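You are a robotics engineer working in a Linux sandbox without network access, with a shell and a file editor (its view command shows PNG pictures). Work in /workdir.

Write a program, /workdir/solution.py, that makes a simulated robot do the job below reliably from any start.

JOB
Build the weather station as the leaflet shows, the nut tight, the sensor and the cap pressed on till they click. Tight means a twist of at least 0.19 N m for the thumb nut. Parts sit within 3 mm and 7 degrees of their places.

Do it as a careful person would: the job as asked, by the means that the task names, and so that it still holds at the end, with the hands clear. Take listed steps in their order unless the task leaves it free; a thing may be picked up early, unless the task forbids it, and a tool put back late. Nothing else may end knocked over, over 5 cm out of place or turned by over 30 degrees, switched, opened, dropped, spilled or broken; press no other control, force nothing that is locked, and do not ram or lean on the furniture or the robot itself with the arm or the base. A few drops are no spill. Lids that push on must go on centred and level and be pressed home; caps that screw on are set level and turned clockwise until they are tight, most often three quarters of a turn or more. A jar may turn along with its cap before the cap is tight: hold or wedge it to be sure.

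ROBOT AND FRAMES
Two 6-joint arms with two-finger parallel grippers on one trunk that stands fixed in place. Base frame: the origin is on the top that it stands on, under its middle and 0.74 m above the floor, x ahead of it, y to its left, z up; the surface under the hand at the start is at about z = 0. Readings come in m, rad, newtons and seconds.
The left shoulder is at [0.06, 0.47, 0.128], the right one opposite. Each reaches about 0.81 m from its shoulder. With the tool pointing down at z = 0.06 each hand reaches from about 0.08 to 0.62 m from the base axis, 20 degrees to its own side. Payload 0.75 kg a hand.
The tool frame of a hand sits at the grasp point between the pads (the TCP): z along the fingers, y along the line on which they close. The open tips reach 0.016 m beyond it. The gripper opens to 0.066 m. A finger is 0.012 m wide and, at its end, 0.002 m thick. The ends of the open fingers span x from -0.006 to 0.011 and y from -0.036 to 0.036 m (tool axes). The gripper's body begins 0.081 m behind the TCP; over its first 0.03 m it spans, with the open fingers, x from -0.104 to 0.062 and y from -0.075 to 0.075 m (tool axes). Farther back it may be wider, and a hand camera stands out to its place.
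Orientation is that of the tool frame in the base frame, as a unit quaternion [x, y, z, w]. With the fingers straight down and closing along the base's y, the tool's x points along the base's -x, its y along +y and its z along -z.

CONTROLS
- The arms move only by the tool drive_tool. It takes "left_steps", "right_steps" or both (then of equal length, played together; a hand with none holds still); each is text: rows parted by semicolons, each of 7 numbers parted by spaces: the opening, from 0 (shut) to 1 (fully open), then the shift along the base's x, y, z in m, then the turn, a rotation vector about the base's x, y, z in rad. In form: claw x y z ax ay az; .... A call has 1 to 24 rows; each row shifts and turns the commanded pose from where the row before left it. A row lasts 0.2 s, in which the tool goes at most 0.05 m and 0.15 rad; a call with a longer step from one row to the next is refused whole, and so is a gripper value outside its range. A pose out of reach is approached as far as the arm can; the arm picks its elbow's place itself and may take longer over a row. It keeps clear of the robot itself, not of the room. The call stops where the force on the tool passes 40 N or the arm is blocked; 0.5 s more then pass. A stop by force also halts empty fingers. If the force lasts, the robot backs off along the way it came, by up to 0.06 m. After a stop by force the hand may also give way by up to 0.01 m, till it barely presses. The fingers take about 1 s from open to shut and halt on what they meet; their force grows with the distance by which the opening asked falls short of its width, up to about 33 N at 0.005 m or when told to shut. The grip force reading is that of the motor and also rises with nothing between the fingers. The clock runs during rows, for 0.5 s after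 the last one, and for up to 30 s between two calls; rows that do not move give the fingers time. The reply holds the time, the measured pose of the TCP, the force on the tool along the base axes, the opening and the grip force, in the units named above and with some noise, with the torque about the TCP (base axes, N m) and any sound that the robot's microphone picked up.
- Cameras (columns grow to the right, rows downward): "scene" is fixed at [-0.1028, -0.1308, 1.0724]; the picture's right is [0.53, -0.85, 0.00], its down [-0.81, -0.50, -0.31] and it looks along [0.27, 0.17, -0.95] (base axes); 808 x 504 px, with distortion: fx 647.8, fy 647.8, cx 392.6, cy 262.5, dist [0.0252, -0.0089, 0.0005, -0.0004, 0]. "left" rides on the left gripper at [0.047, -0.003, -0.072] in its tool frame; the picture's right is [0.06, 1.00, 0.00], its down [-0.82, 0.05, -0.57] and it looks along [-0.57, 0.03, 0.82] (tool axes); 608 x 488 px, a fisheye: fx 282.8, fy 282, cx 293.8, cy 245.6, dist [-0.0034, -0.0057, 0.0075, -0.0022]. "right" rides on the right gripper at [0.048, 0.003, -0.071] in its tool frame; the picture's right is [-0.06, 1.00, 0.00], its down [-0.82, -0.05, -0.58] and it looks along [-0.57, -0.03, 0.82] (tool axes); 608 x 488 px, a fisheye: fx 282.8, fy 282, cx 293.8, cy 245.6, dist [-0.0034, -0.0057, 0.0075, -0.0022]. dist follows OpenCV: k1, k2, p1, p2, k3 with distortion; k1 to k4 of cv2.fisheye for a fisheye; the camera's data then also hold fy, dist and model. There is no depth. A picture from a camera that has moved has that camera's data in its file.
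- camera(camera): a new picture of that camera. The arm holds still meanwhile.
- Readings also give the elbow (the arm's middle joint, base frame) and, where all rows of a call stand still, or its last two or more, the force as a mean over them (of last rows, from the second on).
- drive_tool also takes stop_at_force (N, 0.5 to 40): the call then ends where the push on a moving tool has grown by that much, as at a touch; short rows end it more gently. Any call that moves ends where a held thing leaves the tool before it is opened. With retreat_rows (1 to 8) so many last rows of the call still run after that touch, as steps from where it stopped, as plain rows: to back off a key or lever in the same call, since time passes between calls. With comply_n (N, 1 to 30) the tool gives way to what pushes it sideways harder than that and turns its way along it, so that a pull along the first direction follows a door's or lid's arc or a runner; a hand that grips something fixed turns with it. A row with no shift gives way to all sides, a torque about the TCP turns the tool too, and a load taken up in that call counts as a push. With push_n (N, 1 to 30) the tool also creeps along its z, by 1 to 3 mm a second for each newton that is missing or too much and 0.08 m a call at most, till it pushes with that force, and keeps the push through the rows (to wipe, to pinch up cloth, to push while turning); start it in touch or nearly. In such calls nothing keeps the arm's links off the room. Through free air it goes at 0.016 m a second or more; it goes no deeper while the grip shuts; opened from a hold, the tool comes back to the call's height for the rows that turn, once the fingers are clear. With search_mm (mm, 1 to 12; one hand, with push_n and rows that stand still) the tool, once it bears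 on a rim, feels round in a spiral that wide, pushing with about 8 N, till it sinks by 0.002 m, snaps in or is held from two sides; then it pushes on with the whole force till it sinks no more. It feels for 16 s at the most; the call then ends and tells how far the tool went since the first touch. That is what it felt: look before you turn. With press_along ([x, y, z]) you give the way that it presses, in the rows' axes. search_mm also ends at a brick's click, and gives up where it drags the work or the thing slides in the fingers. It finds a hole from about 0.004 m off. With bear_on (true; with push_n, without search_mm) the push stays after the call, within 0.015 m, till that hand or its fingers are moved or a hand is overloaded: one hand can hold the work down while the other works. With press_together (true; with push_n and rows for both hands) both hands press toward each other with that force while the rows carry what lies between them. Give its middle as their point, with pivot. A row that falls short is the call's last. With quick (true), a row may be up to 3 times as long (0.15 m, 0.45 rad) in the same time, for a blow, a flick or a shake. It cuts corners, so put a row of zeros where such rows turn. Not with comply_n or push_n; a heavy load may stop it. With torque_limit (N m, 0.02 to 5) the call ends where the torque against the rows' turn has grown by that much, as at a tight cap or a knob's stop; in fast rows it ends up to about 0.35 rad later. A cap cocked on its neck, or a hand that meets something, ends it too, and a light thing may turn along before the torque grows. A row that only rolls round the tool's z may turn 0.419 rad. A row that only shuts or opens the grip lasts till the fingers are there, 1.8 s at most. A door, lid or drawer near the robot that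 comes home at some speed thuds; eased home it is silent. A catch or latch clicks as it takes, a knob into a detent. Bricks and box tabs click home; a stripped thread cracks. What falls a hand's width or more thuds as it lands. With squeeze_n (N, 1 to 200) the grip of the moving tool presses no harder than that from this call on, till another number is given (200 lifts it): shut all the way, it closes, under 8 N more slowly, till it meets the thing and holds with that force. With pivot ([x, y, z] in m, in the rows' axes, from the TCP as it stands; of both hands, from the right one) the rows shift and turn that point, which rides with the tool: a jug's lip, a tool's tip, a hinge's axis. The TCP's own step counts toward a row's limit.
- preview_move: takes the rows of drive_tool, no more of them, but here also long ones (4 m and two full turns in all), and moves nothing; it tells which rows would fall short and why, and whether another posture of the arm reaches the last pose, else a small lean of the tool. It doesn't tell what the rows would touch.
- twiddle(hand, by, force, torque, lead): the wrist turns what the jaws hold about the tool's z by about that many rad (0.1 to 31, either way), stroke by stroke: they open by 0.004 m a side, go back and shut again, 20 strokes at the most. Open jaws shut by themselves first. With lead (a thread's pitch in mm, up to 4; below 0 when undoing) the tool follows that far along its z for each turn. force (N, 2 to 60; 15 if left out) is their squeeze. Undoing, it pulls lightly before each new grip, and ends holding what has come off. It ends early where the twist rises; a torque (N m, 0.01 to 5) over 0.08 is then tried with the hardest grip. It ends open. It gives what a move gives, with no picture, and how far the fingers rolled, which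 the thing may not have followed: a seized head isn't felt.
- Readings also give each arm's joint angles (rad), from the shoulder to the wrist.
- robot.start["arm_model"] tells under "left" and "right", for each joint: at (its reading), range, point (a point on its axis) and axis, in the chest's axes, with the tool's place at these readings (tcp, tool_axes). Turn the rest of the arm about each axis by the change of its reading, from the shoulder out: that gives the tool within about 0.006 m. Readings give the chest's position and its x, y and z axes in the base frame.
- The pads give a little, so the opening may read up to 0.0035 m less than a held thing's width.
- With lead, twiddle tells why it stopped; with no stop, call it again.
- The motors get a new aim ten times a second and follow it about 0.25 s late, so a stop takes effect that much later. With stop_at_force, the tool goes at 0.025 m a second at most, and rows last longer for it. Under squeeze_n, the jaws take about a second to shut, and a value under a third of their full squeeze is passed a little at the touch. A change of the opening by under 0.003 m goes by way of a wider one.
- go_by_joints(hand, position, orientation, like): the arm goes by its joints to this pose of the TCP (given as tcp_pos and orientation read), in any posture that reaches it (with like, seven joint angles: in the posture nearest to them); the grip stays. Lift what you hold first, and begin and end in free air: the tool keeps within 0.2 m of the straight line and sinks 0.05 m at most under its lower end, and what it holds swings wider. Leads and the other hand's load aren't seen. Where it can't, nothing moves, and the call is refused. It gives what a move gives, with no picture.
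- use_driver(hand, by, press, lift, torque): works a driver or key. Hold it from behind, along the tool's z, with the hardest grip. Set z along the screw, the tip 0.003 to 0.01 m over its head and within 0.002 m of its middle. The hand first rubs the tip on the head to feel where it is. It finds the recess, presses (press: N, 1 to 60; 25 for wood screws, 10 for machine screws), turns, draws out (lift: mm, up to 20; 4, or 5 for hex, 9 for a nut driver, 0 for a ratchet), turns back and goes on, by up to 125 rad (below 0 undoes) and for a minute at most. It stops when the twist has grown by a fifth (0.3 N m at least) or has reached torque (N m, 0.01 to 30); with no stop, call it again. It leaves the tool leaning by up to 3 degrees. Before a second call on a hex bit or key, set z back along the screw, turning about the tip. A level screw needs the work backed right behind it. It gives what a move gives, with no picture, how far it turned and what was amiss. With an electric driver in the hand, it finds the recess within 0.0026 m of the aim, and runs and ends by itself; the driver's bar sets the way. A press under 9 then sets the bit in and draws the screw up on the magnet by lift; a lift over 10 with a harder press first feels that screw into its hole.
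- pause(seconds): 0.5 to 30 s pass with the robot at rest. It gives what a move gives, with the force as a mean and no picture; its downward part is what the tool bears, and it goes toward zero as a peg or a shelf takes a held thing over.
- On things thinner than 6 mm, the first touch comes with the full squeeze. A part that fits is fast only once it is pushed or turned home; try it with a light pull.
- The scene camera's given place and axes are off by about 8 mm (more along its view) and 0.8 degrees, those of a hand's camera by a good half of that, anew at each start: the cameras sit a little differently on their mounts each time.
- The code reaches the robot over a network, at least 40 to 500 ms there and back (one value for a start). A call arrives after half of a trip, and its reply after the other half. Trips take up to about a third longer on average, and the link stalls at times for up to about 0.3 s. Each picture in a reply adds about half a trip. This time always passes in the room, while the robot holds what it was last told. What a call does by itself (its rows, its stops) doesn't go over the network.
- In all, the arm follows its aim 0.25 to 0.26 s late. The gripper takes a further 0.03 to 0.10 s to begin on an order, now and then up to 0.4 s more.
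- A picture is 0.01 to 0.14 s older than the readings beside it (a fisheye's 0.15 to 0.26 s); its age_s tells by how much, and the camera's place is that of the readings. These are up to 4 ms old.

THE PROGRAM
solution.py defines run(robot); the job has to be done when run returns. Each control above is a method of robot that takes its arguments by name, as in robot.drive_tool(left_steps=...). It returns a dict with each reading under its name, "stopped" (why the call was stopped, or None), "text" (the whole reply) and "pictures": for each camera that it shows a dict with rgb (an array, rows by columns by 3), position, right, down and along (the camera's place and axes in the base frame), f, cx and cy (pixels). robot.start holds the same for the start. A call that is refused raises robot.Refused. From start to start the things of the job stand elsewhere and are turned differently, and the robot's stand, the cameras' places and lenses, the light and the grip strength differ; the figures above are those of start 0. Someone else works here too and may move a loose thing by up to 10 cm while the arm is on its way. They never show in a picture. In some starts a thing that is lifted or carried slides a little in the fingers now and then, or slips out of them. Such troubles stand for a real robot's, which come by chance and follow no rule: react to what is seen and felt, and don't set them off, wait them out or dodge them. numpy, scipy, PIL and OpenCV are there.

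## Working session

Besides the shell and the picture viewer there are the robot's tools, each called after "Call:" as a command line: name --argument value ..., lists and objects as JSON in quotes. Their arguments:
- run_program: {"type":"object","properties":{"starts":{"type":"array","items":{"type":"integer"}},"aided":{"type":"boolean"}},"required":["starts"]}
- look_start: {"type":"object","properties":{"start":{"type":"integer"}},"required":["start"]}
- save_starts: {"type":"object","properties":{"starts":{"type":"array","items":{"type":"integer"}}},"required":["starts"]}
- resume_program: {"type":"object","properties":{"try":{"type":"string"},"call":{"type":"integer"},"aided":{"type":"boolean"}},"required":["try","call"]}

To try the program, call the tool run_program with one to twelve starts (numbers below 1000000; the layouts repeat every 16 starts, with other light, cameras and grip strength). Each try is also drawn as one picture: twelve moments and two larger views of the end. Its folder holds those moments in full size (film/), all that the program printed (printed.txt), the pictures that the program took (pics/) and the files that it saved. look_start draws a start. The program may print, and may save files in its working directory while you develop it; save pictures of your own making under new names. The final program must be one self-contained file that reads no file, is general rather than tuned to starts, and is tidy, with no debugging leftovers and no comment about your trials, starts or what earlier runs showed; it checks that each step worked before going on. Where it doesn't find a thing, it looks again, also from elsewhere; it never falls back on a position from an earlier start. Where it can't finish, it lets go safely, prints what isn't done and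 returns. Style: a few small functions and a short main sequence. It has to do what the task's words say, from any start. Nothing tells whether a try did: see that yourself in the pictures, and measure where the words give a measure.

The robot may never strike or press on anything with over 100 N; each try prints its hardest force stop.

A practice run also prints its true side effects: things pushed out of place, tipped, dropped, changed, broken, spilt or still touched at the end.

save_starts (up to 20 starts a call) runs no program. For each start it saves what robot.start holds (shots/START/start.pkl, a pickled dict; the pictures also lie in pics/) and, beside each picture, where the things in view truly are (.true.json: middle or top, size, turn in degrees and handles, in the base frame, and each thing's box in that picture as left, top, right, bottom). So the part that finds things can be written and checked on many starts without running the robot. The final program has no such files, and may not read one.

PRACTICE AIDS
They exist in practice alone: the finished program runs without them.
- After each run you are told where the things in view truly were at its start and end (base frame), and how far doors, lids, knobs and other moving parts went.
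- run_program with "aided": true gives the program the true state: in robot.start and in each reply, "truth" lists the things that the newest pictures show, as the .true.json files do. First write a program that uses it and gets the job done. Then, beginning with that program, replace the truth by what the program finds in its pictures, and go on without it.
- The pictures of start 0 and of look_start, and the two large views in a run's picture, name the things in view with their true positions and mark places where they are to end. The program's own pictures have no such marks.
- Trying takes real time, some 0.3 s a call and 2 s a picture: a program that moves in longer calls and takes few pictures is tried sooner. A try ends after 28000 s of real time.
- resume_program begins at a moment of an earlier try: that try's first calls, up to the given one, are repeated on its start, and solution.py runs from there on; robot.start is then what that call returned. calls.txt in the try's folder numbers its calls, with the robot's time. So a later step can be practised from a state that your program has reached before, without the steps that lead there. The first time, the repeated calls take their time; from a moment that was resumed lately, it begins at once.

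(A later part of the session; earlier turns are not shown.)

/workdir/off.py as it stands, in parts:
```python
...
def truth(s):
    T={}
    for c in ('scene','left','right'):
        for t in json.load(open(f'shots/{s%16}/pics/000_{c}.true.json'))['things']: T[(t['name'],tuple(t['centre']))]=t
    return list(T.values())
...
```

```bash
cd /workdir; cat src/10_geometry.py src/20_views.py
```

```text
"""Builds the weather station of the leaflet with two soft arms and their hand cameras.

The arms first calibrate themselves from their own pictures. Every part is then found by fitting
its outline to pictures, and is picked, measured in the hand, steered to its place and checked.
Poses are 4 x 4 matrices in the base frame. Lengths are in m, those of the shapes in mm.
"""
import itertools

import cv2
import numpy as np
from scipy.spatial import ConvexHull
from scipy.spatial.transform import Rotation

MM = 0.001
DEG = np.pi / 180
X, Y, Z = np.eye(3)


class Trouble(Exception):
    """A step did not work as planned."""


# ---------------------------------------------------------------- poses

def pose(position=(0, 0, 0), axes=np.eye(3)):
    result = np.eye(4)
    result[:3, :3], result[:3, 3] = axes, position
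    return result


def turn(vector):
    return cv2.Rodrigues(np.asarray(vector, float))[0]


def turned(vector):
    return pose(axes=turn(vector))


def inverse(frame):
    return pose(-frame[:3, :3].T @ frame[:3, 3], frame[:3, :3].T)


def apply(frame, points):
    return points @ frame[:3, :3].T + frame[:3, 3]


def shifted(frame, shift):
    return pose(frame[:3, 3] + shift, frame[:3, :3])


def stepped(frame, step):
    """The frame shifted by step[:3] and turned about its own origin by step[3:]."""
    return pose(frame[:3, 3] + step[:3], turn(step[3:]) @ frame[:3, :3])


def step_between(start, end):
    rotation = Rotation.from_matrix(end[:3, :3] @ start[:3, :3].T)
    return np.concatenate([end[:3, 3] - start[:3, 3], rotation.as_rotvec()])


def length(vectors):
    return np.sqrt(np.sum(np.square(vectors), axis=-1))


def unit(vectors):
    return vectors / np.maximum(length(vectors), 1e-12)[..., None]


def heading(angle):
    return np.array([np.cos(angle), np.sin(angle), 0])


def bearing_of(vector):
    return np.arctan2(vector[1], vector[0])


def wrapped(angle, period=2 * np.pi):
    return (angle + period / 2) % period - period / 2


def angle_between(a, b):
    return np.arccos(np.clip(a @ b, -1, 1))


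# ---------------------------------------------------------------- arm kinematics

SIDE = {"left": 1, "right": -1}
UPPER_ARM, FOREARM, HAND = np.array([0.05955, 0, 0.3]), 0.3, 0.19974
JOINT_RANGE = np.array([[-3.0, -1.7, 0.42, -2.9, 0.22, -2.95], [3.0, 1.15, 3.0, 2.9, 2.12, 2.95]])
CAMERA_MOUNT = {"left": pose([0.0474, -0.0029, -0.071], turn([-0.49064, -0.46182, 1.45901])),
                "right": pose([0.0474, 0.0029, -0.071], turn([-0.46856, -0.49797, 1.57385]))}


def shoulder(hand):
    return np.array([0.06, 0.47 * SIDE[hand], 0.128])


def chain(hand, q):
    """The tool's pose as the motors read it, and a point and the axis of each joint."""
    upper = turn(q[0] * Z) @ turn(q[1] * Y)
    lower = upper @ turn((q[2] - np.pi / 2) * Y) @ turn(q[3] * X)
    tool = lower @ turn((q[4] + np.pi / 2) * Y) @ turn(q[5] * Z)
    root = shoulder(hand)
    elbow = root + upper @ UPPER_ARM
    wrist = elbow + lower[:, 0] * FOREARM
    return (pose(wrist + tool[:, 2] * HAND, tool), np.array([root, root, elbow, wrist, wrist, wrist]),
            np.array([Z, upper[:, 1], upper[:, 1], lower[:, 0], lower[:, 1], tool[:, 2]]))


def joints_for(hand, tool):
    """The joint angles at which the motors read this pose; out of reach, the elbow comes out straight."""
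    wrist = tool[:3, 3] - tool[:3, 2] * HAND - shoulder(hand)
    upper, crook = length(UPPER_ARM), np.arctan2(UPPER_ARM[0], UPPER_ARM[2])
    bend = np.arccos(np.clip((wrist @ wrist - upper ** 2 - FOREARM ** 2) / (2 * upper * FOREARM), -1, 1))
    lean = np.arctan2(length(wrist[:2]), wrist[2]) - np.arctan2(FOREARM * np.sin(bend), upper + FOREARM * np.cos(bend))
    m = (turn(bearing_of(wrist) * Z) @ turn((lean + bend - np.pi / 2) * Y)).T @ tool[:3, :3]
    return np.array([bearing_of(wrist), lean - crook, bend + crook, np.arctan2(m[1, 2], -m[2, 2]),
                     np.arccos(np.clip(m[0, 2], -1, 1)), np.arctan2(m[0, 1], -m[0, 0])])


def weight_torques(tool, points, axes):
    """The torques of the arm's own weight about its joints."""
    middles = [(points[1] + points[2]) / 2, (points[2] + points[3]) / 2, points[3] + tool[:3, :3] @ [-0.015, 0, 0.09]]
    levers = np.array(middles)[:, None] - points
    borne = np.arange(6) < np.array([[2], [3], [6]])
    return 7.8 * np.sum(borne * (axes[:, 1] * levers[..., 0] - axes[:, 0] * levers[..., 1]), axis=0)


class ArmModel:
    """Where a hand and its camera truly are: errors of the stand, joints, camera mount and flex."""
    SPREAD = np.array([8, 8, 8, 10, 10, 1, 15, 15, 15, 60, 40, 40, 5, 5, 5, 7, 7, 7, 0.01, 1, 2, 5, 5, 5]) * 1e-3

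    def __init__(self, hand):
        self.hand, self.errors = hand, np.zeros(24)

    def tool(self, q):
        e = self.errors
        true_q = q + e[6:12] + e[18:] * weight_torques(*chain(self.hand, q))
        stand = pose(shoulder(self.hand))
        return stepped(stand, e[:6]) @ inverse(stand) @ chain(self.hand, true_q)[0]

    def mount(self):
        return stepped(CAMERA_MOUNT[self.hand], self.errors[12:18])

    def joints(self, tool, rounds=3):
        q = nominal = joints_for(self.hand, tool)
        for _ in range(rounds):
            q = q + wrapped(nominal - joints_for(self.hand, self.tool(q)))
        return q


# ---------------------------------------------------------------- pictures

class View:
    """A hand camera's picture, with the joint angles and the finger gap at which it was taken."""

    def __init__(self, picture, model, q, gap, balance=1.0):
        self.lens, self.model, self.q, self.gap, self.balance = picture, model, q, gap, balance
        self.rgb, self.focal = picture["rgb"], picture["f"]
        self.hands, self.shades = [], {}
        self.locate()

    def locate(self):
        self.tool = self.model.tool(self.q)
        self.camera = self.tool @ self.model.mount()

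    def stretch(self, angle):
        k, square = self.lens["dist"], angle * angle
        return 1 + square * (k[0] + square * (k[1] + square * (k[2] + square * k[3])))

    def pixels(self, points):
        x, y, z = np.moveaxis(apply(inverse(self.camera), points), -1, 0)
        radius = np.maximum(np.hypot(x, y), 1e-9)
        angle = np.minimum(np.arctan2(radius, z), 1.5)
        scale = angle * self.stretch(angle) / radius
        return np.stack([self.lens["cx"] + self.focal * scale * x, self.lens["cy"] + self.lens["fy"] * scale * y], -1)

    def rays(self, pixels):
        """Unit rays in the camera's axes."""
        flat = (pixels - [self.lens["cx"], self.lens["cy"]]) / [self.focal, self.lens["fy"]]
        angle = length(flat)
        for _ in range(4):
            angle = length(flat) / self.stretch(angle)
        return np.column_stack([unit(flat) * np.sin(angle)[:, None], np.cos(angle)])

    def shows(self, pixels, rim=6):
        size = np.array(self.rgb.shape[1::-1])
        inside = np.all((pixels > rim) & (pixels < size - 1 - rim), axis=-1)
        return inside & (length(pixels - [self.lens["cx"], self.lens["cy"]]) < 1.07 * self.focal - rim)


def sample(image, pixels):
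    return cv2.remap(image, pixels.astype(np.float32), None, cv2.INTER_LINEAR, borderMode=cv2.BORDER_REPLICATE)


# ---------------------------------------------------------------- calibration

def open_area(views):
    """The part of one camera's pictures that neither the fingers nor the lens's rim cover."""
    bright = np.percentile([view.rgb.max(axis=2) for view in views], 80, axis=0)
    return (bright > 0.55 * np.percentile(bright, 75)).astype(np.uint8)


def features(view, area):
    finder = cv2.SIFT_create(1200, contrastThreshold=0.02, enable_precise_upscale=True)
    points, marks = finder.detectAndCompute(cv2.cvtColor(view.rgb, cv2.COLOR_RGB2GRAY), area)
    return (view.rays(np.array([p.pt for p in points])), np.array([p.size for p in points]),
            np.sqrt(marks / marks.sum(axis=1, keepdims=True)))


def match_views(views):
    """For features seen twice: the numbers of both views, both rays, and how unsharp they are."""
    areas = {hand: cv2.erode(open_area([v for v in views if v.model.hand == hand]), np.ones((13, 13))) for hand in SIDE}
    found = [features(view, areas[view.model.hand]) for view in views]
    matches = []
    for i, j in itertools.combinations(range(len(views)), 2):
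        likeness = found[i][2] @ found[j][2].T
        a, b = np.arange(len(likeness)), likeness.argmax(axis=1)
        best, mutual = likeness[a, b], likeness.argmax(axis=0)[b] == a
        likeness[a, b] = 0
        keep = mutual & (1 - best < 0.6 * (1 - likeness.max(axis=1)))
        u, v, size = found[i][0][a[keep]], found[j][0][b[keep]], found[i][1][a[keep]] + found[j][1][b[keep]]
        if len(u) >= 15:
            agree = cv2.findEssentialMat(u[:, :2] / u[:, 2:], v[:, :2] / v[:, 2:], np.eye(3), cv2.RANSAC, 0.99, 0.006, 100)[1]
            if agree is not None and agree.sum() >= 12:
                matches += [(i, j, u[k], v[k], np.hypot(1, size[k] / 12)) for k in np.flatnonzero(agree)]
    return [np.array(column) for column in zip(*matches)]


def match_misses(views, matches):
    """The angles by which matched rays miss each other, and their slopes for a step of either camera."""
    i, j, u, v, blur = matches
    cameras = np.array([view.camera for view in views])
    a, b = np.einsum("nij,nj->ni", cameras[i, :3, :3], u), np.einsum("nij,nj->ni", cameras[j, :3, :3], v)
    base = cameras[j, :3, 3] - cameras[i, :3, 3]
    across_a, across_b, normal = np.cross(base, a), np.cross(b, base), np.cross(a, b)
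    scale = np.sqrt(length(across_a) ** 2 + length(across_b) ** 2 + 1e-6)[:, None]
    miss = np.sum(base * normal, axis=1, keepdims=True) / scale
    by_shift = normal - miss * (np.cross(a, across_a) - np.cross(b, across_b)) / scale
    weight = 1 / (scale * blur[:, None])
    return (miss[:, 0] / blur, np.hstack([-by_shift, np.cross(a, across_b)]) * weight,
            np.hstack([by_shift, np.cross(b, across_a)]) * weight)


def camera_slopes(view, models):
    """How the view's camera moves with each error of the arm models."""
    slopes = np.zeros((6, len(models), 24))
    for k in range(24):
        view.model.errors[k] += 1e-5
        moved = view.model.tool(view.q) @ view.model.mount()
        view.model.errors[k] -= 1e-5
        slopes[:, models.index(view.model), k] = step_between(view.camera, moved) / 1e-5
    return slopes.reshape(6, -1)


def calibrate(models, views, matches):
    """Sets the arm models so that the rays of matched features meet."""
    stiffness = np.tile(ArmModel.SPREAD, len(models)) ** -2
    for scale in np.r_[np.geomspace(0.05, 0.002, 12), [0.002] * 4]:
        miss, by_first, by_second = match_misses(views, matches)
        slopes = np.zeros((len(miss), len(stiffness)))
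        for k, view in enumerate(views):
            own = camera_slopes(view, models)
            slopes[matches[0] == k] += by_first[matches[0] == k] @ own
            slopes[matches[1] == k] += by_second[matches[1] == k] @ own
        weighted = slopes.T * (0.1 / scale ** 2 / (1 + (miss / scale) ** 2) ** 2)
        errors = np.concatenate([model.errors for model in models])
        errors -= np.linalg.solve(weighted @ slopes + np.diag(stiffness), weighted @ miss + stiffness * errors)
        for model, part in zip(models, errors.reshape(-1, 24)):
            model.errors = part
        for view in views:
            view.locate()
    return np.median(abs(miss))
```

```bash
cd /workdir; cat src/30_shapes.py src/40_fit.py; cat src/x_base.py
```

```text
# ---------------------------------------------------------------- shapes

class Solid:
    """A convex piece of one colour, with points along its edges. Only traced pieces are fitted."""

    def __init__(self, colour, corners, traced=True):
        self.colour, self.traced, self.corners = colour, traced, np.array(corners, float) * MM
        self.middle = self.corners.mean(axis=0)
        self.radius = length(self.corners - self.middle).max()
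        hull = ConvexHull(self.corners)
        self.planes = np.unique(hull.equations.round(7), axis=0)
        rows = []
        for face, k in itertools.product(range(len(hull.simplices)), range(3)):
            other = hull.neighbors[face, k]
            normals = hull.equations[[face, other], :3]
            if face < other and normals[0] @ normals[1] < 0.99999:
                a, b = self.corners[np.delete(hull.simplices[face], k)]
                count = max(1, round(length(b - a) / (1.2 * MM)))
                rows += [(a + (b - a) * (i + 0.5) / count, (b - a) / count, *normals) for i in range(count)]
        self.edges = np.array(rows)

    def outline(self, eye):
        """Points of the outline seen from eye, their outward normals and the edge each stands for."""
        facing = np.einsum("nij,nj->ni", self.edges[:, 2:], eye - self.edges[:, 0])
        points, along, first, second = np.moveaxis(self.edges[facing.prod(axis=1) < 0], 1, 0)
        outward = unit(np.cross(along, points - eye))
        return points, outward * np.sign(np.sum(outward * (points - self.middle), axis=1))[:, None], along

    def entered(self, eye, points):
        """The share of the way from eye to each point at which the ray enters, or infinity."""
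        ways, share = points - eye, np.full(len(points), np.inf)
        near = length(np.cross(unit(ways), self.middle - eye)) < self.radius
        if near.any():
            rate = ways[near] @ self.planes[:, :3].T
            cut = -(self.planes[:, :3] @ eye + self.planes[:, 3]) / (rate + 1e-15)
            enter, leave = np.where(rate < 0, cut, 0).max(axis=1), np.where(rate >= 0, cut, np.inf).min(axis=1)
            share[near] = np.where(enter < leave, enter, np.inf)
        return share


def lathe(*rings, sides=48):
    """Corners of a round piece from (radius, height) pairs."""
    return np.array([r * heading(a) + z * Z for r, z in rings for a in np.arange(sides) * 2 * np.pi / sides])


def box(xs, ys, zs, bevel=0.0):
    corners = np.array(list(itertools.product(xs, ys, zs)), float)
    inward = np.sign(corners.mean(axis=0) - corners) * bevel
    return np.vstack([corners + inward * (1 - axis) for axis in (X, Y, Z)]) if bevel else corners


def spun(corners, vector):
    return corners @ turn(vector).T

#SHAPES
SHAPES = {}
#END

def hand_shape(gap):
    return []


# ---------------------------------------------------------------- fitting outlines

SHADES = {"white": lambda r, g, b: (r + g + b) / 3,
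          "black": lambda r, g, b: -(r + g + b) / 3,
          "green": lambda r, g, b: g - 1.1 * r - 0.3 * b,
          "red": lambda r, g, b: r - 1.3 * g,
          "orange": lambda r, g, b: r - 0.3 * g - 0.9 * b,
          "yellow": lambda r, g, b: 0.5 * r + 0.5 * g - 1.1 * b,
          "blue": lambda r, g, b: b - 1.2 * r}
SHADES.update(grey=SHADES["black"], hole=SHADES["black"], metal=SHADES["white"])


class Body:
    """A thing of a known shape at a pose; spread tells how far off that may be, along and about its axes."""

    def __init__(self, kind, frame, shape=None):
        self.kind, self.pose, self.shape = kind, frame, shape or SHAPES[kind]
        self.match, self.seen = 0.0, 0


def shade(view, colour):
    if colour not in view.shades:
        balanced = cv2.GaussianBlur(view.rgb.astype(np.float32), (0, 0), 0.6) * np.float32(view.balance)
        view.shades[colour] = SHADES[colour](*cv2.split(balanced))
    return view.shades[colour]


def hidden(view, points, bodies, own=None):
    """Which points lie behind another piece, or before one of their own piece's colour."""
    result = np.zeros(len(points), bool)
    for body in bodies:
        into = inverse(body.pose)
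        eye, local = apply(into, view.camera[:3, 3]), apply(into, points)
        for solid in body.shape:
            if solid is not own:
                result |= solid.entered(eye, local) < (1e9 if own and solid.colour == own.colour else 1)
    return result


def visible_outline(view, body, bodies):
    """For each traced piece: its visible outline points, their normals, edges and the size of a pixel there."""
    eye = view.camera[:3, 3]
    for solid in body.shape:
        if solid.traced:
            points, outward, along = solid.outline(apply(inverse(body.pose), eye))
            points, outward, along = apply(body.pose, points), outward @ body.pose[:3, :3].T, along @ body.pose[:3, :3].T
            pixel = length(points - eye) / view.focal
            probe = points + (1.5 * outward + 5 * unit(eye - points)) * pixel[:, None]
            keep = view.shows(view.pixels(points)) & ~hidden(view, probe, bodies + view.hands, solid)
            if keep.any():
                yield solid, points[keep], outward[keep], along[keep], pixel[keep]


def find_edges(view, colour, points, outward, along, pixel, reach):
    """How many pixels outward of each point the piece's colour ends, and how sharply."""
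    steps = np.arange(-reach - 1, reach + 1.1, 0.5)
    line = points[:, None] + outward[:, None] * (pixel[:, None] * steps)[..., None]
    profile = np.mean([sample(shade(view, colour), view.pixels(line + along[:, None] * s)) for s in (-0.3, 0.3)], axis=0)
    drop, steps = profile[:, :-2] - profile[:, 2:], steps[1:-1]
    drop = abs(drop) if colour == "metal" else drop
    peaks = (drop[:, 1:-1] >= drop[:, :-2]) & (drop[:, 1:-1] >= drop[:, 2:])
    worth = peaks * np.sqrt(np.maximum(drop[:, 1:-1], 0)) * np.exp(-0.7 * (steps[1:-1] / reach) ** 2)
    rows, best = np.arange(len(points)), worth.argmax(axis=1) + 1
    before, peak, after = (drop[rows, best + k] for k in (-1, 0, 1))
    fine = np.clip(0.25 * (before - after) / np.minimum(before - 2 * peak + after, -1e-6), -0.25, 0.25)
    return steps[best] + fine, peak * (worth.max(axis=1) > 0)


def outline_misses(view, body, bodies, reach):
    """Per outline point: its miss in pixels, the edge's clearness, its length and its slopes for a step of the body."""
    rows = [np.zeros((0, 9))]
    for solid, points, outward, along, pixel in visible_outline(view, body, bodies):
        span = np.clip(round(reach / pixel.mean()), 2, 25)
        miss, sharpness = find_edges(view, solid.colour, points, outward, along, pixel, span)
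        slopes = np.hstack([outward, np.cross(points - body.pose[:3, 3], outward)]) / pixel[:, None]
        size = length(np.cross(along, unit(points - view.camera[:3, 3]))) / pixel
        rows.append(np.column_stack([miss, np.clip((sharpness - 2) / 6, 0, 1), np.minimum(size, 6), slopes]))
    rows = np.vstack(rows)
    return rows[:, 0], rows[:, 1], rows[:, 2], rows[:, 3:]


def fit(views, spreads, others=(), reach=4 * MM, play=0.5 * MM):
    """Moves bodies till their outlines lie on the pictures' edges, and notes how much of each does.

    spreads gives for each body how far off its pose may be, along and about the base's axes.
    Each camera but the last may give way by about play.
    """
    bodies = list(spreads)
    priors, cameras = [body.pose for body in bodies], [view.camera for view in views]
    plays = [[play if view is not views[-1] else 1e-6] * 3 for view in views]
    stiffness = np.concatenate([*spreads.values(), *plays]) ** -2.0
    for span in np.r_[np.geomspace(reach, 0.8 * MM, 5), 0.6 * MM, 0.6 * MM]:
        strayed = [step_between(prior, body.pose) for prior, body in zip(priors, bodies)]
        strayed += [view.camera[:3, 3] - camera[:3, 3] for camera, view in zip(cameras, views)]
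        system, pull = np.diag(stiffness), -stiffness * np.concatenate(strayed)
        for b, body in enumerate(bodies):
            good = body.seen = 0
            for v, view in enumerate(views):
                miss, clear, size, slopes = outline_misses(view, body, bodies + list(others), span)
                scale = max(0.8, 0.5 * span * view.focal / length(body.pose[:3, 3] - view.camera[:3, 3]))
                slopes = np.hstack([slopes, -slopes[:, :3]])
                weighted = slopes.T * (0.3 * clear * size / (1 + (miss / scale) ** 2) ** 2 / scale)
                index = np.r_[6 * b + np.arange(6), 6 * len(bodies) + 3 * v + np.arange(3)]
                system[np.ix_(index, index)] += weighted @ slopes
                pull[index] += weighted @ miss
                good, body.seen = good + np.sum(size * clear * (abs(miss) < 1.2)), body.seen + size.sum()
            body.match = good / max(body.seen, 15)
        change = np.linalg.solve(system, pull)
        for body, step in zip(bodies, change[:6 * len(bodies)].reshape(-1, 6)):
            body.pose = stepped(body.pose, step)
        for view, step in zip(views, change[6 * len(bodies):].reshape(-1, 3)):
            view.camera = shifted(view.camera, step)
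    for view, camera in zip(views, cameras):
        view.camera = camera


def spread(across, up, lean, spin):
    """How far off a pose may be, in mm and degrees."""
    return np.array([across * MM, across * MM, up * MM, lean * DEG, lean * DEG, spin * DEG])
import numpy as np, os, pickle, sys, time
from scipy.spatial.transform import Rotation as Rot
np.set_printoptions(precision=4,suppress=True,linewidth=200)
DOWN=Rot.from_quat([0,1,0,0])
def ori(yaw,tilt=0,roll=0):
    return Rot.from_euler('z',yaw,degrees=True)*Rot.from_euler('y',-tilt,degrees=True)*DOWN*Rot.from_euler('z',roll,degrees=True)
class Log:
    def __init__(s,robot):
        s._r=robot; s.start=robot.start; s.Refused=robot.Refused; s.n=0; s.f=open('log.pkl','wb'); s._put('start',{},robot.start)
    def _put(s,name,kw,r):
        d={k:v for k,v in r.items() if k!='pictures'}; d['pics']=list(r['pictures'])
        pickle.dump((s.n,name,kw,d),s.f); s.f.flush()
    def __getattr__(s,name):
        def call(**kw):
            r=getattr(s._r,name)(**kw); s.n+=1; s._put(name,kw,r); return r
        return call
class X:
    def __init__(s,robot):
        s.robot=Log(robot); s.r=robot.start
        s.cmd={h:(np.array(robot.start[h+'_tcp_pos']),Rot.from_quat(robot.start[h+'_orientation'])) for h in ('left','right')}
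        s.g={'left':1,'right':1}
    def go(s,h,p=None,R=None,g=None,v=0.045,still=0,say=True,**kw):
        p0,R0=s.cmd[h]; p=p0 if p is None else np.array(p,float); R=R0 if R is None else R
        if g is not None: s.g[h]=g
        d=p-p0; w=(R*R0.inv()).as_rotvec()
        n=int(max(1,np.ceil(max(np.linalg.norm(d)/v,np.linalg.norm(w)/0.14))))
        row=' '.join('%.5f'%v for v in [s.g[h],*(d/n),*(w/n)])
        rows=[row]*n+['%.4f 0 0 0 0 0 0'%s.g[h]]*still
        for i in range(0,len(rows),24):
            r=s.robot.drive_tool(**{h+'_steps':';'.join(rows[i:i+24])},**kw)
        s.cmd[h]=(p,R); s.r=r
        if say or r['stopped']: print(s.robot.n,h,p,'err',np.array(r[h+'_tcp_pos'])-p,np.degrees((Rot.from_quat(r[h+'_orientation'])*R.inv()).as_rotvec()).round(1),r['stopped'],r[h+'_wrist_force'],r[h+'_finger_gap'])
        return r
    def cam(s,h):
        return s.robot.camera(camera=h)
```

```bash
cd /workdir; cat tools.py off.py dims.py a4.py a5.py
```

```text
import json, numpy as np, cv2
from PIL import Image
np.set_printoptions(precision=4,suppress=True,linewidth=200)
def load(path):
    d=json.load(open(path[:-4]+'.json')); d={k:(np.array(v) if isinstance(v,list) else v) for k,v in d.items()}
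    d['rgb']=np.array(Image.open(path).convert('RGB')); return d
def proj(c,P):
    P=np.asarray(P,float); q=(P-c['position'])@np.stack([c['right'],c['down'],c['along']],1)
    k=c['dist']
    if c['model']=='fisheye':
        r=np.hypot(q[...,0],q[...,1]); t=np.arctan2(r,q[...,2]); s=t*(1+k[0]*t**2+k[1]*t**4+k[2]*t**6+k[3]*t**8)/np.maximum(r,1e-12)
        x,y=q[...,0]*s,q[...,1]*s
    else:
        a,b=q[...,0]/q[...,2],q[...,1]/q[...,2]; r2=a*a+b*b; s=1+k[0]*r2+k[1]*r2**2+k[4]*r2**3
        x=a*s+2*k[2]*a*b+k[3]*(r2+2*a*a); y=b*s+k[2]*(r2+2*b*b)+2*k[3]*a*b
    return np.stack([c['f']*x+c['cx'],c['fy']*y+c['cy']],-1)
def plane(c,o,u,v,w,h,res):
    a,b=np.meshgrid((np.arange(w)-w/2)*res,(np.arange(h)-h/2)*res)
    P=np.array(o)+a[...,None]*np.array(u)+b[...,None]*np.array(v)
    m=proj(c,P).astype(np.float32); return cv2.remap(c['rgb'],m[...,0],m[...,1],cv2.INTER_CUBIC)
def sheet(ims,cols,path):
    h=max(i.shape[0] for i in ims); w=max(i.shape[1] for i in ims); rows=-(-len(ims)//cols)
    W=np.zeros((rows*h,cols*w,3),np.uint8)
    for n,i in enumerate(ims): W[n//cols*h:n//cols*h+i.shape[0],n%cols*w:n%cols*w+i.shape[1]]=i if i.ndim==3 else i[...,None]
    Image.fromarray(W).save(path)
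import pickle, glob
from scipy.spatial.transform import Rotation as Rot
def readlog(run):
    L=[]
    with open(run+'/log.pkl','rb') as f:
        while True:
            try: L.append(pickle.load(f))
            except EOFError: return L
def shots(run):
    L=readlog(run); fs=[f for f in sorted(glob.glob(run+'/pics/*.png'),key=lambda f:int(f.split('/')[-1].split('_')[0])) if not f.split('/')[-1].startswith('000_')]
    C=[l for l in L if l[1]=='camera']; fs=fs[len(fs)-len(C):]
    def last(n):
        while 'left_tcp_pos' not in L[n][3]: n-=1
        return L[n][3]
    return [(l[2]['camera'],f,last(l[0]),l[0]) for l,f in zip(C,fs)]
from tools import *
import sys,time,os
for f in sorted(glob.glob('src/[0-8][0-9]_*.py')): exec(compile(open(f).read(),f,'exec'))
def rq(r,h): return joints_for(h,pose(r[h+'_tcp_pos'],Rot.from_quat(r[h+'_orientation']).as_matrix()))
def cq(c,h): return joints_for(h,pose(c['position'],Rot.from_matrix(np.stack([c['right'],c['down'],c['along']],1)).as_matrix())@inverse(CAMERA_MOUNT[h]))
def getviews(run,M,cam=False):
    out=[]
    for h,f,r,n in shots(run):
        c=load(f); v=View(c,M[h],cq(c,h) if cam else rq(r,h),r[h+'_finger_gap']); v.n=n; v.file=f; out.append(v)
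    return out
def truth(s):
    T={}
    for c in ('scene','left','right'):
        for t in json.load(open(f'shots/{s%16}/pics/000_{c}.true.json'))['things']: T[(t['name'],tuple(t['centre']))]=t
    return list(T.values())
def draw(v,bodies,others=(),half=None,out=400,centre=None,label=''):
    O=[v.pixels(o[1]) for b in bodies for o in visible_outline(v,b,list(bodies)+list(others))]
    P=np.vstack(O) if O else v.pixels(bodies[0].pose[None,:3,3])
    c=((P.max(0)+P.min(0))/2) if centre is None else v.pixels(np.array([centre]))[0]; half=half or max(20,(P.max(0)-P.min(0)).max()/2*1.15+4); k=out/2/half
    im=cv2.warpAffine(v.rgb,np.array([[-k,0,out/2+k*c[0]],[0,-k,out/2+k*c[1]]]),(out,out),flags=cv2.INTER_CUBIC)
    im=(255*(im/255.)**.8).astype(np.uint8)
    for p in (c-P)*k+out/2: cv2.circle(im,tuple(int(round(a)) for a in p),1,(255,0,255),-1)
    cv2.putText(im,f"{getattr(v,'n','')} {label}",(3,14),0,.45,(255,255,0)); return im
exec(open('off.py').read())
M={h:ArmModel(h) for h in SIDE}
for h,e in pickle.load(open('runs/004_start0/cal0.pkl','rb')).items(): M[h].errors=e
V=getviews('runs/003_start0',M); W=getviews('runs/004_start0',M); W=W[:27]+W[37:64]
fing=lambda g:[Solid('black',np.vstack([box((-8,13),(s*(g-1),s*(g+4)),(17,17.1)),box((-25,25),(s*(g-1),s*(g+45)),(-50,-80))]),False) for s in (-1,1)]
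for v in V+W: v.hands=[Body('hand',v.tool,fing(33))]
def bowl(r,y): return spun(lathe(*[(r*np.cos(a),-r*np.sin(a)) for a in np.linspace(0,1.45,9)],sides=36),-X*np.pi/2)+[0,y,0]
B={'hub':(lambda R,H,r,a,s:[Solid('orange',lathe((R,0),(R,H))),Solid('hole',lathe((r,H),(r,H+.02),sides=16))]+[Solid('hole',spun(box((a-s/2,a+s/2),(-s/2,s/2),(H,H+.02)),Z*k*120*DEG)) for k in range(3)],[26,21,3.2,17,7],pose([.351,-.411,0],turn(-23*DEG*Z)),[0,1,2,10,6]),
'sensor':(lambda w,t,z0,z1,tw,tt:[Solid('green',box((-w,w),(-t,t),(z0,z1),1)),Solid('yellow',box((-tw,tw),(-tt,tt),(0,z0)))],[7,4,6,20,4,1.5],pose([.416,-.385,0],turn(-9*DEG*Z)),[1,3,4,5,10]),
'nut':(lambda R,H,r:[Solid('yellow',lathe((R,0),(R,H))),Solid('hole',lathe((r,H),(r,H+.02),sides=20))],[12.7,14,4],pose([.188,-.107,0]),[14,15,22]),
'louvre':(lambda R,h,z,b,r:[Solid("white",lathe((R,0),(R,h),(7,z))),Solid('white',lathe((b,8),(b,16))),Solid('hole',lathe((r,16),(r,16.02),sides=20))],[28,8,13,6.5,4.3],pose([.347,.098,0]),[16,17,18,28,29]),
'roof':(lambda R,h,b,r:[Solid('blue',lathe((R,0),(R,h),(b,16))),Solid('hole',lathe((r,16),(r,16.02),sides=20))],[28,8,19,4.3],pose([.386,.27,0]),[24,25,26,27]),
'cap':(lambda R,h,b:[Solid('red',lathe((R,0),(R,h),(b,24),sides=24))],[7,21,4],pose([.37,.207,0]),[24,25,26,27]),
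'bearing':(lambda R,a,b,r:[Solid('metal',lathe((R,0),(R,7))),Solid('red',lathe((a,7),(a,7.02))),Solid('metal',lathe((b,7.02),(b,7.04))),Solid('hole',lathe((r,7.04),(r,7.06),sides=16))],[11,9,5.5,3.3],pose([.257,-.2,.017]),[12,13,15]),
'cup':(lambda L,r,y,c,p,pl,ay,az,cz,top,bot:[Solid('black',bowl(r,y)+[L,0,cz]),Solid('black',box((-c,c),(-c,c),(-bot,top),.6)),Solid('black',box((-p,p),(-p,p),(-pl,0),.5)),Solid('black',box((0,L-r+2),(-ay,ay),(cz-az,cz+az),.5))],[44,16,2,6,3.3,20,2.4,2.4,0,8,6],pose([.4303,-.284,.007],turn(-35*DEG*Z)@turn(-10*DEG*Y)@turn(X*np.pi/2)),[7,4,6,3,0]),
'foot':(lambda R,H,r,h,y,sx,sy,sz,sr,sh,mr,mh,pr,hx,hy:[Solid('grey',lathe((R,0),(R,H-1),(R-1,H),sides=72)),Solid('white',lathe((r,H),(r,h))),Solid('black',box((-sx,sx),(-y-sy,-y+sy),(h,sz))),Solid('hole',box((-hx,hx),(-y-hy,-y+hy),(sz,sz+.02))),Solid('metal',lathe((sr,h),(sr,sh),sides=16)),Solid('metal',lathe((mr,sh),(mr,mh),sides=16)),Solid('metal',lathe((pr,mh),(pr,168),(1,172),sides=16))],[48,9,28,15,19,7.7,4.7,22,6.5,45,4,133,2.9,4.8,1.8],pose([.326,-.005,0],turn(-7*DEG*Z)),None)}

import inspect
def fitdims(b,f,x,vs,prior,reach,fixed):
    rows=[];rhs=[];n=len(x); sh=[f(*(x+np.eye(n)[k]*.05)) for k in range(n)]
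    for vi,v in enumerate(vs):
        for solid,P,O,A,px in visible_outline(v,b,[b]):
            miss,sharp=find_edges(v,solid.colour,P,O,A,px,reach); k=b.shape.index(solid)
            C=apply(b.pose,solid.corners); Hs=(C@O.T); wgt=np.exp((Hs-Hs.max(0))/2e-6)/(length(C[:,None]-P)+1e-6); wgt/=wgt.sum(0)
            J=np.zeros((len(P),n+6+3*len(vs)))
            for j in range(n): J[:,j]=(((apply(b.pose,sh[j][k].corners)-C)@O.T)*wgt).sum(0)/.05/px
            J[:,n:n+6]=np.hstack([O,np.cross(P-b.pose[:3,3],O)])/px[:,None]; J[:,n+6+3*vi:n+9+3*vi]=O/px[:,None]
            w=np.sqrt(np.clip((sharp-2)/6,0,1))/(1+(miss/(reach/2.5))**2); rows.append(J*w[:,None]); rhs.append(miss*w)
    J=np.vstack(rows); r=np.hstack(rhs); S=np.r_[np.where(fixed,1e-4,1.),prior,np.ones(3*len(vs))*.00015]**-2.
    d=np.linalg.solve(J.T@J+np.diag(S),J.T@r); b.pose=stepped(b.pose,d[n:n+6]); x=x+d[:n]; b.shape=f(*x); return x
ims=[]
for name in sys.argv[1:]:
    f,x,T,I=B[name]; x=np.array(x,float); names=list(inspect.signature(f).parameters); T=shifted(T,[-.004+T[1,3]*.004,-.0047,0])
    vs=[V[i] for i in I] if I else sorted([v for v in W if v.shows(v.pixels(T[:3,3]+[0,0,.02]),50) and not hidden(v,T[None,:3,3],v.hands)[0]],key=lambda v:length(v.camera[:3,3]-T[:3,3]))[:10]
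    b=Body(name,T,f(*x)); pr=spread(5,5,5 if name=='cup' else .3,10); fit(vs,{b:pr},reach=8*MM,play=.3*MM)
    for reach in (8,6,5,4,3,3,2,2,2,2): x=fitdims(b,f,x,vs,pr,reach,np.array([name=='cup' and k=='cz' for k in names]))
    fit(vs,{b:pr},reach=2*MM,play=.3*MM); print(name,(b.pose[:3,3]*1000).round(1),b.pose[2,:3],round(b.match,2),dict(zip(names,x.round(2).tolist())))
    for v in vs[:5]:
        c=Body(name,b.pose,b.shape); fit([v],{c:spread(.4,.4,.01,.01)},reach=1.5*MM)
        if name in ('cup','foot'): ims.append(draw(v,[c],out=330,label=str(((c.pose-b.pose)[:3,3]*1000).round(1))))
    if name=='foot':
        st=[]
        for v in sorted(W,key=lambda v:length(v.camera[:3,3]-T[:3,3]-Z*.15)):
            p=apply(b.pose,Z*.145)
            if v.shows(v.pixels(p),30) and not hidden(v,p[None],v.hands)[0] and len(st)<8:
                st.append(plane(dict(v.lens,position=v.camera[:3,3],right=v.camera[:3,0],down=v.camera[:3,1],along=v.camera[:3,2]),p,unit(np.cross(p-v.camera[:3,3],Z)),-b.pose[:3,2],165,330,.0002))
        ims+=[np.hstack(st[i:i+2]) for i in range(0,8,2)]
sheet(ims,5,'v/a.png')
exec(open('off.py').read())
for s in (0,3,4):
  for cam in (False,True):
    M={h:ArmModel(h) for h in SIDE}; V=getviews(f'runs/004_start{s}',M,cam); V=V[:27]+V[37:64]
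    t=time.time()
    if not cam: m=match_views(V); pickle.dump(m,open(f'runs/004_start{s}/m.pkl','wb'))
    t1=time.time(); e=calibrate(list(M.values()),V,m); print(s,cam,len(m[0]),e*283,t1-t,time.time()-t1)
    for h in M: print(' '.join('%5.1f'%v+(' |' if i%6==5 else '') for i,v in enumerate(M[h].errors*1000)))
    pickle.dump({h:M[h].errors for h in M},open(f'runs/004_start{s}/cal{int(cam)}.pkl','wb'))
exec(open('off.py').read())
fing=lambda g:[Solid('black',np.vstack([box((-8,13),(s*(g-1),s*(g+4)),(17,17.1)),box((-25,25),(s*(g-1),s*(g+45)),(-50,-80))]),False) for s in (-1,1)]
ims=[]
for s in (0,3):
    M={h:ArmModel(h) for h in SIDE}
    for h,e in pickle.load(open(f'runs/004_start{s}/cal0.pkl','rb')).items(): M[h].errors=e
    W=getviews(f'runs/004_start{s}',M); W=W[:27]+W[37:64]
    areas={h:cv2.erode(open_area([v for v in W if v.model.hand==h]),np.ones((7,7))) for h in SIDE}
    def mosaic(xs,ys,z):
        P=np.stack(np.broadcast_arrays(xs[:,None],ys[None],z),-1).astype(np.float32); C=[];Q=[]
        for v in W:
            px=v.pixels(P); d=v.camera[:3,3]-P; Q.append((v.shows(px)&(sample(areas[v.model.hand],px)>0))*d[...,2]/length(d)**1.5); C.append(sample(v.rgb,px))
        o=np.argsort(-np.array(Q),0)[:3]; return np.median(np.take_along_axis(np.array(C),o[...,None],0),0).astype(np.uint8)
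    if s==0: ims.append(mosaic(.2904+.1-np.arange(500)*.0004,-.2492+.14-np.arange(700)*.0004,.027))
    else: ims.append(mosaic(.6-np.arange(500)*.0015,.525-np.arange(700)*.0015,.012))
sheet(ims,2,'v/a.png')
```

View /workdir/start0/pics/000_scene.png

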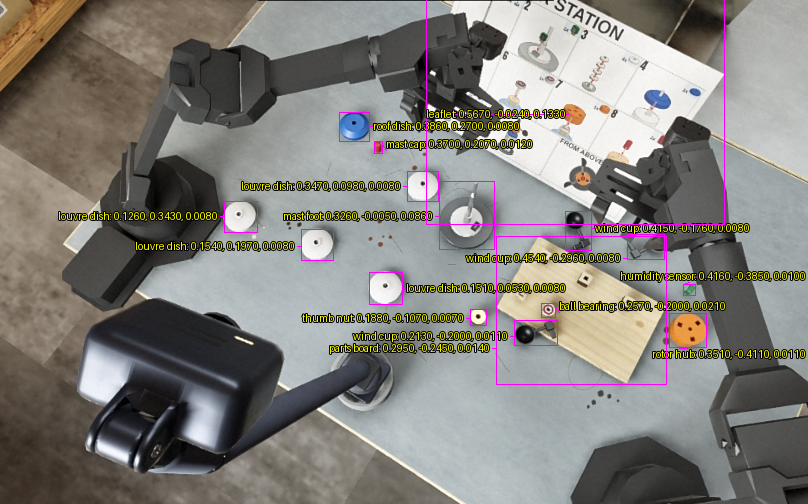

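```bash
cd /workdir; cat src/kin.py src/e2.py src/e3.py; python -c "
exec(open('off.py').read())
for t in truth(0): print(t)
"; ls runs/004_start0/pics | head -5; ls v
```

```text
SIDE={'left':1,'right':-1}
UPPER=np.array([0.05955,0,0.3]); FORE=0.3; HAND=0.19974
LIM=np.array([[-3.05,3.05],[-1.81,1.22],[0.035,3.1],[-3.05,3.05],[-1.83,2.19],[-3.05,3.05]])
TOOL=np.array([[0,0,1.],[0,1,0],[-1,0,0]])
def rx(a): c,s=np.cos(a),np.sin(a); return np.array([[1,0,0],[0,c,-s],[0,s,c]])
def ry(a): c,s=np.cos(a),np.sin(a); return np.array([[c,0,s],[0,1,0],[-s,0,c]])
def rz(a): c,s=np.cos(a),np.sin(a); return np.array([[c,-s,0],[s,c,0],[0,0,1]])
def joints(r,h):
    q=np.array(r[h+'_joint angles'])[[0,1,3,4,5,6]]
    return q*np.array([-SIDE[h],1,1,-SIDE[h],1,-SIDE[h]])
def fk(h,q,full=False):
    s=np.array([0.06,0.47*SIDE[h],0.128]); R1=rz(q[0]); R2=R1@ry(q[1]); e=s+R2@UPPER
    R3=R2@ry(q[2]-np.pi/2); w=e+R3[:,0]*FORE; R4=R3@rx(q[3]); R5=R4@ry(q[4]); R6=R5@rx(q[5])
    p=w+R6[:,0]*HAND; R=R6@TOOL
    if full: return p,R,np.array([s,s,e,w,w,w]),np.array([R1[:,2],R2[:,1],R3[:,1],R4[:,0],R5[:,1],R6[:,0]])
    return p,R
def ik(h,p,R,flip=False):
    w=p-R[:,2]*HAND-np.array([0.06,0.47*SIDE[h],0.128]); q1=np.arctan2(w[1],w[0]); r=np.hypot(w[0],w[1]); d=np.linalg.norm(w)
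    U=np.linalg.norm(UPPER); a0=np.arctan2(UPPER[0],UPPER[2]); c=(d*d-U*U-FORE*FORE)/(2*U*FORE)
    if abs(c)>1: return None
    b=np.arccos(c); q2=np.arctan2(r,w[2])-np.arctan2(FORE*np.sin(b),U+FORE*c)-a0; q3=b+a0
    M=(rz(q1)@ry(q2+q3-np.pi/2)).T@R@TOOL.T; s=-1 if flip else 1
    return np.array([q1,q2,q3,np.arctan2(s*M[1,0],-s*M[2,0]),s*np.arccos(np.clip(M[0,0],-1,1)),np.arctan2(s*M[0,1],s*M[0,2])])
BODY=np.array([[0,s*.036,.01,.01] for s in(-1,1)]+[[0,s*.05,-.04,.025] for s in(-1,1)]+[[0,y,-.1,.04] for y in(-.045,0,.045)]+[[.045,0,-.085,.025],[-.085,0,-.112,.035],[0,0,-.15,.04],[0,0,-.2,.045]])
def run(robot):
    x=X(robot); T={t['name']:t for t in robot.start['truth']}
    m=np.array(T['mast foot']['centre']); L=T['leaflet']; a=np.radians(L['yaw']); u=np.array([np.cos(a),np.sin(a),0]); n=np.array([-u[1],u[0],0]); o=np.array(L['centre'])*[1,1,0]-n*.0965
    def clear(h,p,R):
        q=ik(h,p,R)
        if q is None or (q<LIM[:,0]+.1).any() or (q>LIM[:,1]-.1).any() or q[2]<.45 or q[4]<.3 or abs(q[3])>1.9 or q[2]>2.7: return False
        P=p+BODY[:,:3]@R.T; r=BODY[:,3]
        d=[P[:,2]-.03,np.hypot(P[:,0],P[:,1])-.05,np.hypot(np.hypot(*(P-m)[:,:2].T),np.maximum(P[:,2]-.172,0)),
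           np.max([abs((P-o)@u)-.21,P[:,2]-.265,-(P-o)@n*.89+P[:,2]*.454],0),np.hypot(P[:,0]-.06,P[:,1]-.47*SIDE[h])-.09]
        return (np.min(d,0)-r).min()>.025
    def path(h,p,R):
        p0,R0=x.cmd[h]; w=(R*R0.inv()).as_rotvec()
        return np.linalg.norm(w)<2 and all(clear(h,p0+(p-p0)*t,(Rot.from_rotvec(w*t)*R0).as_matrix()) for t in np.linspace(.1,1,20))
    for h in SIDE:
        x.go(h,x.cmd[h][0]+[-.02,.06*SIDE[h],.02],say=False); x.go(h,[.3,.42*SIDE[h],.25],DOWN,say=False)
    rng=np.random.default_rng(1)
    for h in SIDE:
        s=SIDE[h]; k=0
        while k<26:
            p=np.array([rng.uniform(.08,.4),s*rng.uniform(-.05,.35),rng.uniform(.08,.27)]); base=np.degrees(np.arctan2(p[1]-.47*s,p[0]-.06))
            R=ori(base+rng.uniform(-70,70),rng.uniform(-30,50),rng.uniform(-40,40)) if k%6<5 else ori(base+rng.uniform(-30,30),rng.uniform(60,90),rng.choice([-90,90]))
            if not path(h,p,R): continue
            if k==25:
                old=x.cmd[h]; x.cmd[h]=(p,R); ok=path(h,np.array([.3,.3*s,.25]),DOWN); x.cmd[h]=old
                if not ok: continue
            x.go(h,p,R,still=1,say=False); x.cam(h); k+=1
        x.go(h,[.3,.3*s,.25],DOWN,say=False)
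        p=np.array([.28,.2*s,.22]); R=ori(-20*s,0)
        x.go(h,p,R,still=1); x.cam(h)
        q0=ik(h,p,R.as_matrix())
        for d in (.03,.02,.01,0,-.01,-.03,0,.01):
            pp,RR=fk(h,q0+d*np.array([1,1,-1,1,1,1])); x.go(h,pp,Rot.from_matrix(RR),still=1); x.cam(h)
        x.robot.pause(seconds=3)
        x.go(h,[.3,.42*s,.25],DOWN,say=False)
        for g in (.5,0): x.go(h,g=g,still=2); x.cam(h)
def run(robot):
    x=X(robot); h='right'
    print(robot.preview_move(right_steps='1 0 0 0 0 0 0;1 0.5 0 0 0 0 0')['text'])
    print(robot.preview_move(right_steps='1 -0.3 0.2 0 0 0 0'))
    x.go('left',[0.33,0.3,0.25],DOWN,say=False)
    for p,R in (([.3,-.12,.22],ori(50,25)),([.28,-.33,.08],ori(30,0))):
        q0=ik(h,np.array(p),R.as_matrix())
        def to(d):
            pp,RR=fk(h,q0+d*.001); x.go(h,pp,Rot.from_matrix(RR),say=False)
        to(-60)
        for d in [0,0,0,0,0,0,1,2,3,4,5,6,7,8,10,12,14,10,6,2,-2,-4,-6,-8,-10,-12,-14,-16,-18,-20,-22,-22,-22,-22,0,2,4,6,-20,6,-20,6,6]: to(d)
        x.robot.pause(seconds=10); to(6); x.robot.pause(seconds=20); to(6); to(8); to(10)
        for k in range(3):
            r=x.robot.go_by_joints(hand=h,position=[p[0],p[1],p[2]+.01*(k%2)],orientation=R.as_quat().tolist()); print(np.array(r['right_tcp_pos'])-p,r['time_s'])
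        x.cmd[h]=(np.array(p),R)
{'name': 'mast foot', 'centre': [0.326, -0.005, 0.086], 'size': [0.096, 0.096, 0.172], 'yaw': -7.0, 'tilt': 0, 'foot_top_z': [0.0, 0.172], 'box': [444, 44, 609, 178]}
{'name': 'louvre dish', 'centre': [0.151, 0.053, 0.008], 'size': [0.056, 0.056, 0.016], 'yaw': -88.0, 'tilt': 0, 'foot_top_z': [0.0, 0.016], 'box': [517, -18, 551, 10]}
{'name': 'louvre dish', 'centre': [0.347, 0.098, 0.008], 'size': [0.056, 0.056, 0.016], 'yaw': -177.0, 'tilt': 0, 'foot_top_z': [0.0, 0.016], 'box': [524, 102, 570, 161]}
{'name': 'louvre dish', 'centre': [0.126, 0.343, 0.008], 'size': [0.056, 0.056, 0.016], 'yaw': 65.0, 'tilt': 0, 'foot_top_z': [0.0, 0.016]}
{'name': 'louvre dish', 'centre': [0.154, 0.197, 0.008], 'size': [0.056, 0.056, 0.016], 'yaw': -105.0, 'tilt': 0, 'foot_top_z': [0.0, 0.016]}
{'name': 'roof dish', 'centre': [0.386, 0.27, 0.008], 'size': [0.056, 0.056, 0.016], 'yaw': 175.0, 'tilt': 0, 'foot_top_z': [0.0, 0.016], 'box': [585, 148, 610, 193]}
{'name': 'ball bearing', 'centre': [0.257, -0.2, 0.021], 'size': [0.022, 0.022, 0.007], 'yaw': -90.0, 'tilt': 0, 'foot_top_z': [0.017, 0.024], 'box': [308, 2, 336, 26]}
{'name': 'rotor hub', 'centre': [0.351, -0.411, 0.011], 'size': [0.052, 0.052, 0.021], 'yaw': -23.0, 'tilt': 0, 'foot_top_z': [0.0, 0.021], 'box': [99, 106, 156, 165]}
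{'name': 'wind cup', 'centre': [0.415, -0.176, 0.008], 'size': [0.066, 0.02, 0.038], 'yaw': 55.0, 'tilt': 90, 'foot_top_z': [-0.008, 0.024], 'box': [316, 140, 377, 199]}
{'name': 'wind cup', 'centre': [0.454, -0.296, 0.008], 'size': [0.066, 0.02, 0.038], 'yaw': -35.0, 'tilt': 90, 'foot_top_z': [-0.008, 0.024], 'box': [215, 179, 267, 235]}
{'name': 'wind cup', 'centre': [0.213, -0.2, 0.011], 'size': [0.066, 0.02, 0.038], 'yaw': 141.0, 'tilt': 90, 'foot_top_z': [-0.001, 0.024], 'box': [279, -54, 361, 6]}
{'name': 'humidity sensor', 'centre': [0.416, -0.385, 0.01], 'size': [0.014, 0.009, 0.02], 'yaw': -9.0, 'tilt': 0, 'foot_top_z': [0.0, 0.02], 'box': [151, 178, 165, 195]}
{'name': 'thumb nut', 'centre': [0.188, -0.107, 0.007], 'size': [0.026, 0.026, 0.014], 'yaw': -167.0, 'tilt': 0, 'foot_top_z': [0.0, 0.014], 'box': [392, -55, 439, -18]}
{'name': 'mast cap', 'centre': [0.37, 0.207, 0.012], 'size': [0.014, 0.014, 0.024], 'yaw': 0.0, 'tilt': 0, 'foot_top_z': [0.0, 0.024], 'box': [580, 152, 597, 169]}
{'name': 'parts board', 'centre': [0.295, -0.245, 0.014], 'size': [0.24, 0.15, 0.027], 'yaw': -90.0, 'tilt': 0, 'foot_top_z': [0.0, 0.027], 'box': [109, -13, 436, 152]}
{'name': 'leaflet', 'centre': [0.567, -0.024, 0.133], 'size': [0.42, 0.193, 0.265], 'yaw': -92.0, 'tilt': 0, 'foot_top_z': [0.0, 0.265], 'box': [297, 208, 601, 500]}
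000_left.json
000_left.png
000_right.json
000_right.png
000_scene.json
a.png
b.png
c.png
leaf.png
sc0.png
sc1.png
sc2.png
sc3.png
```

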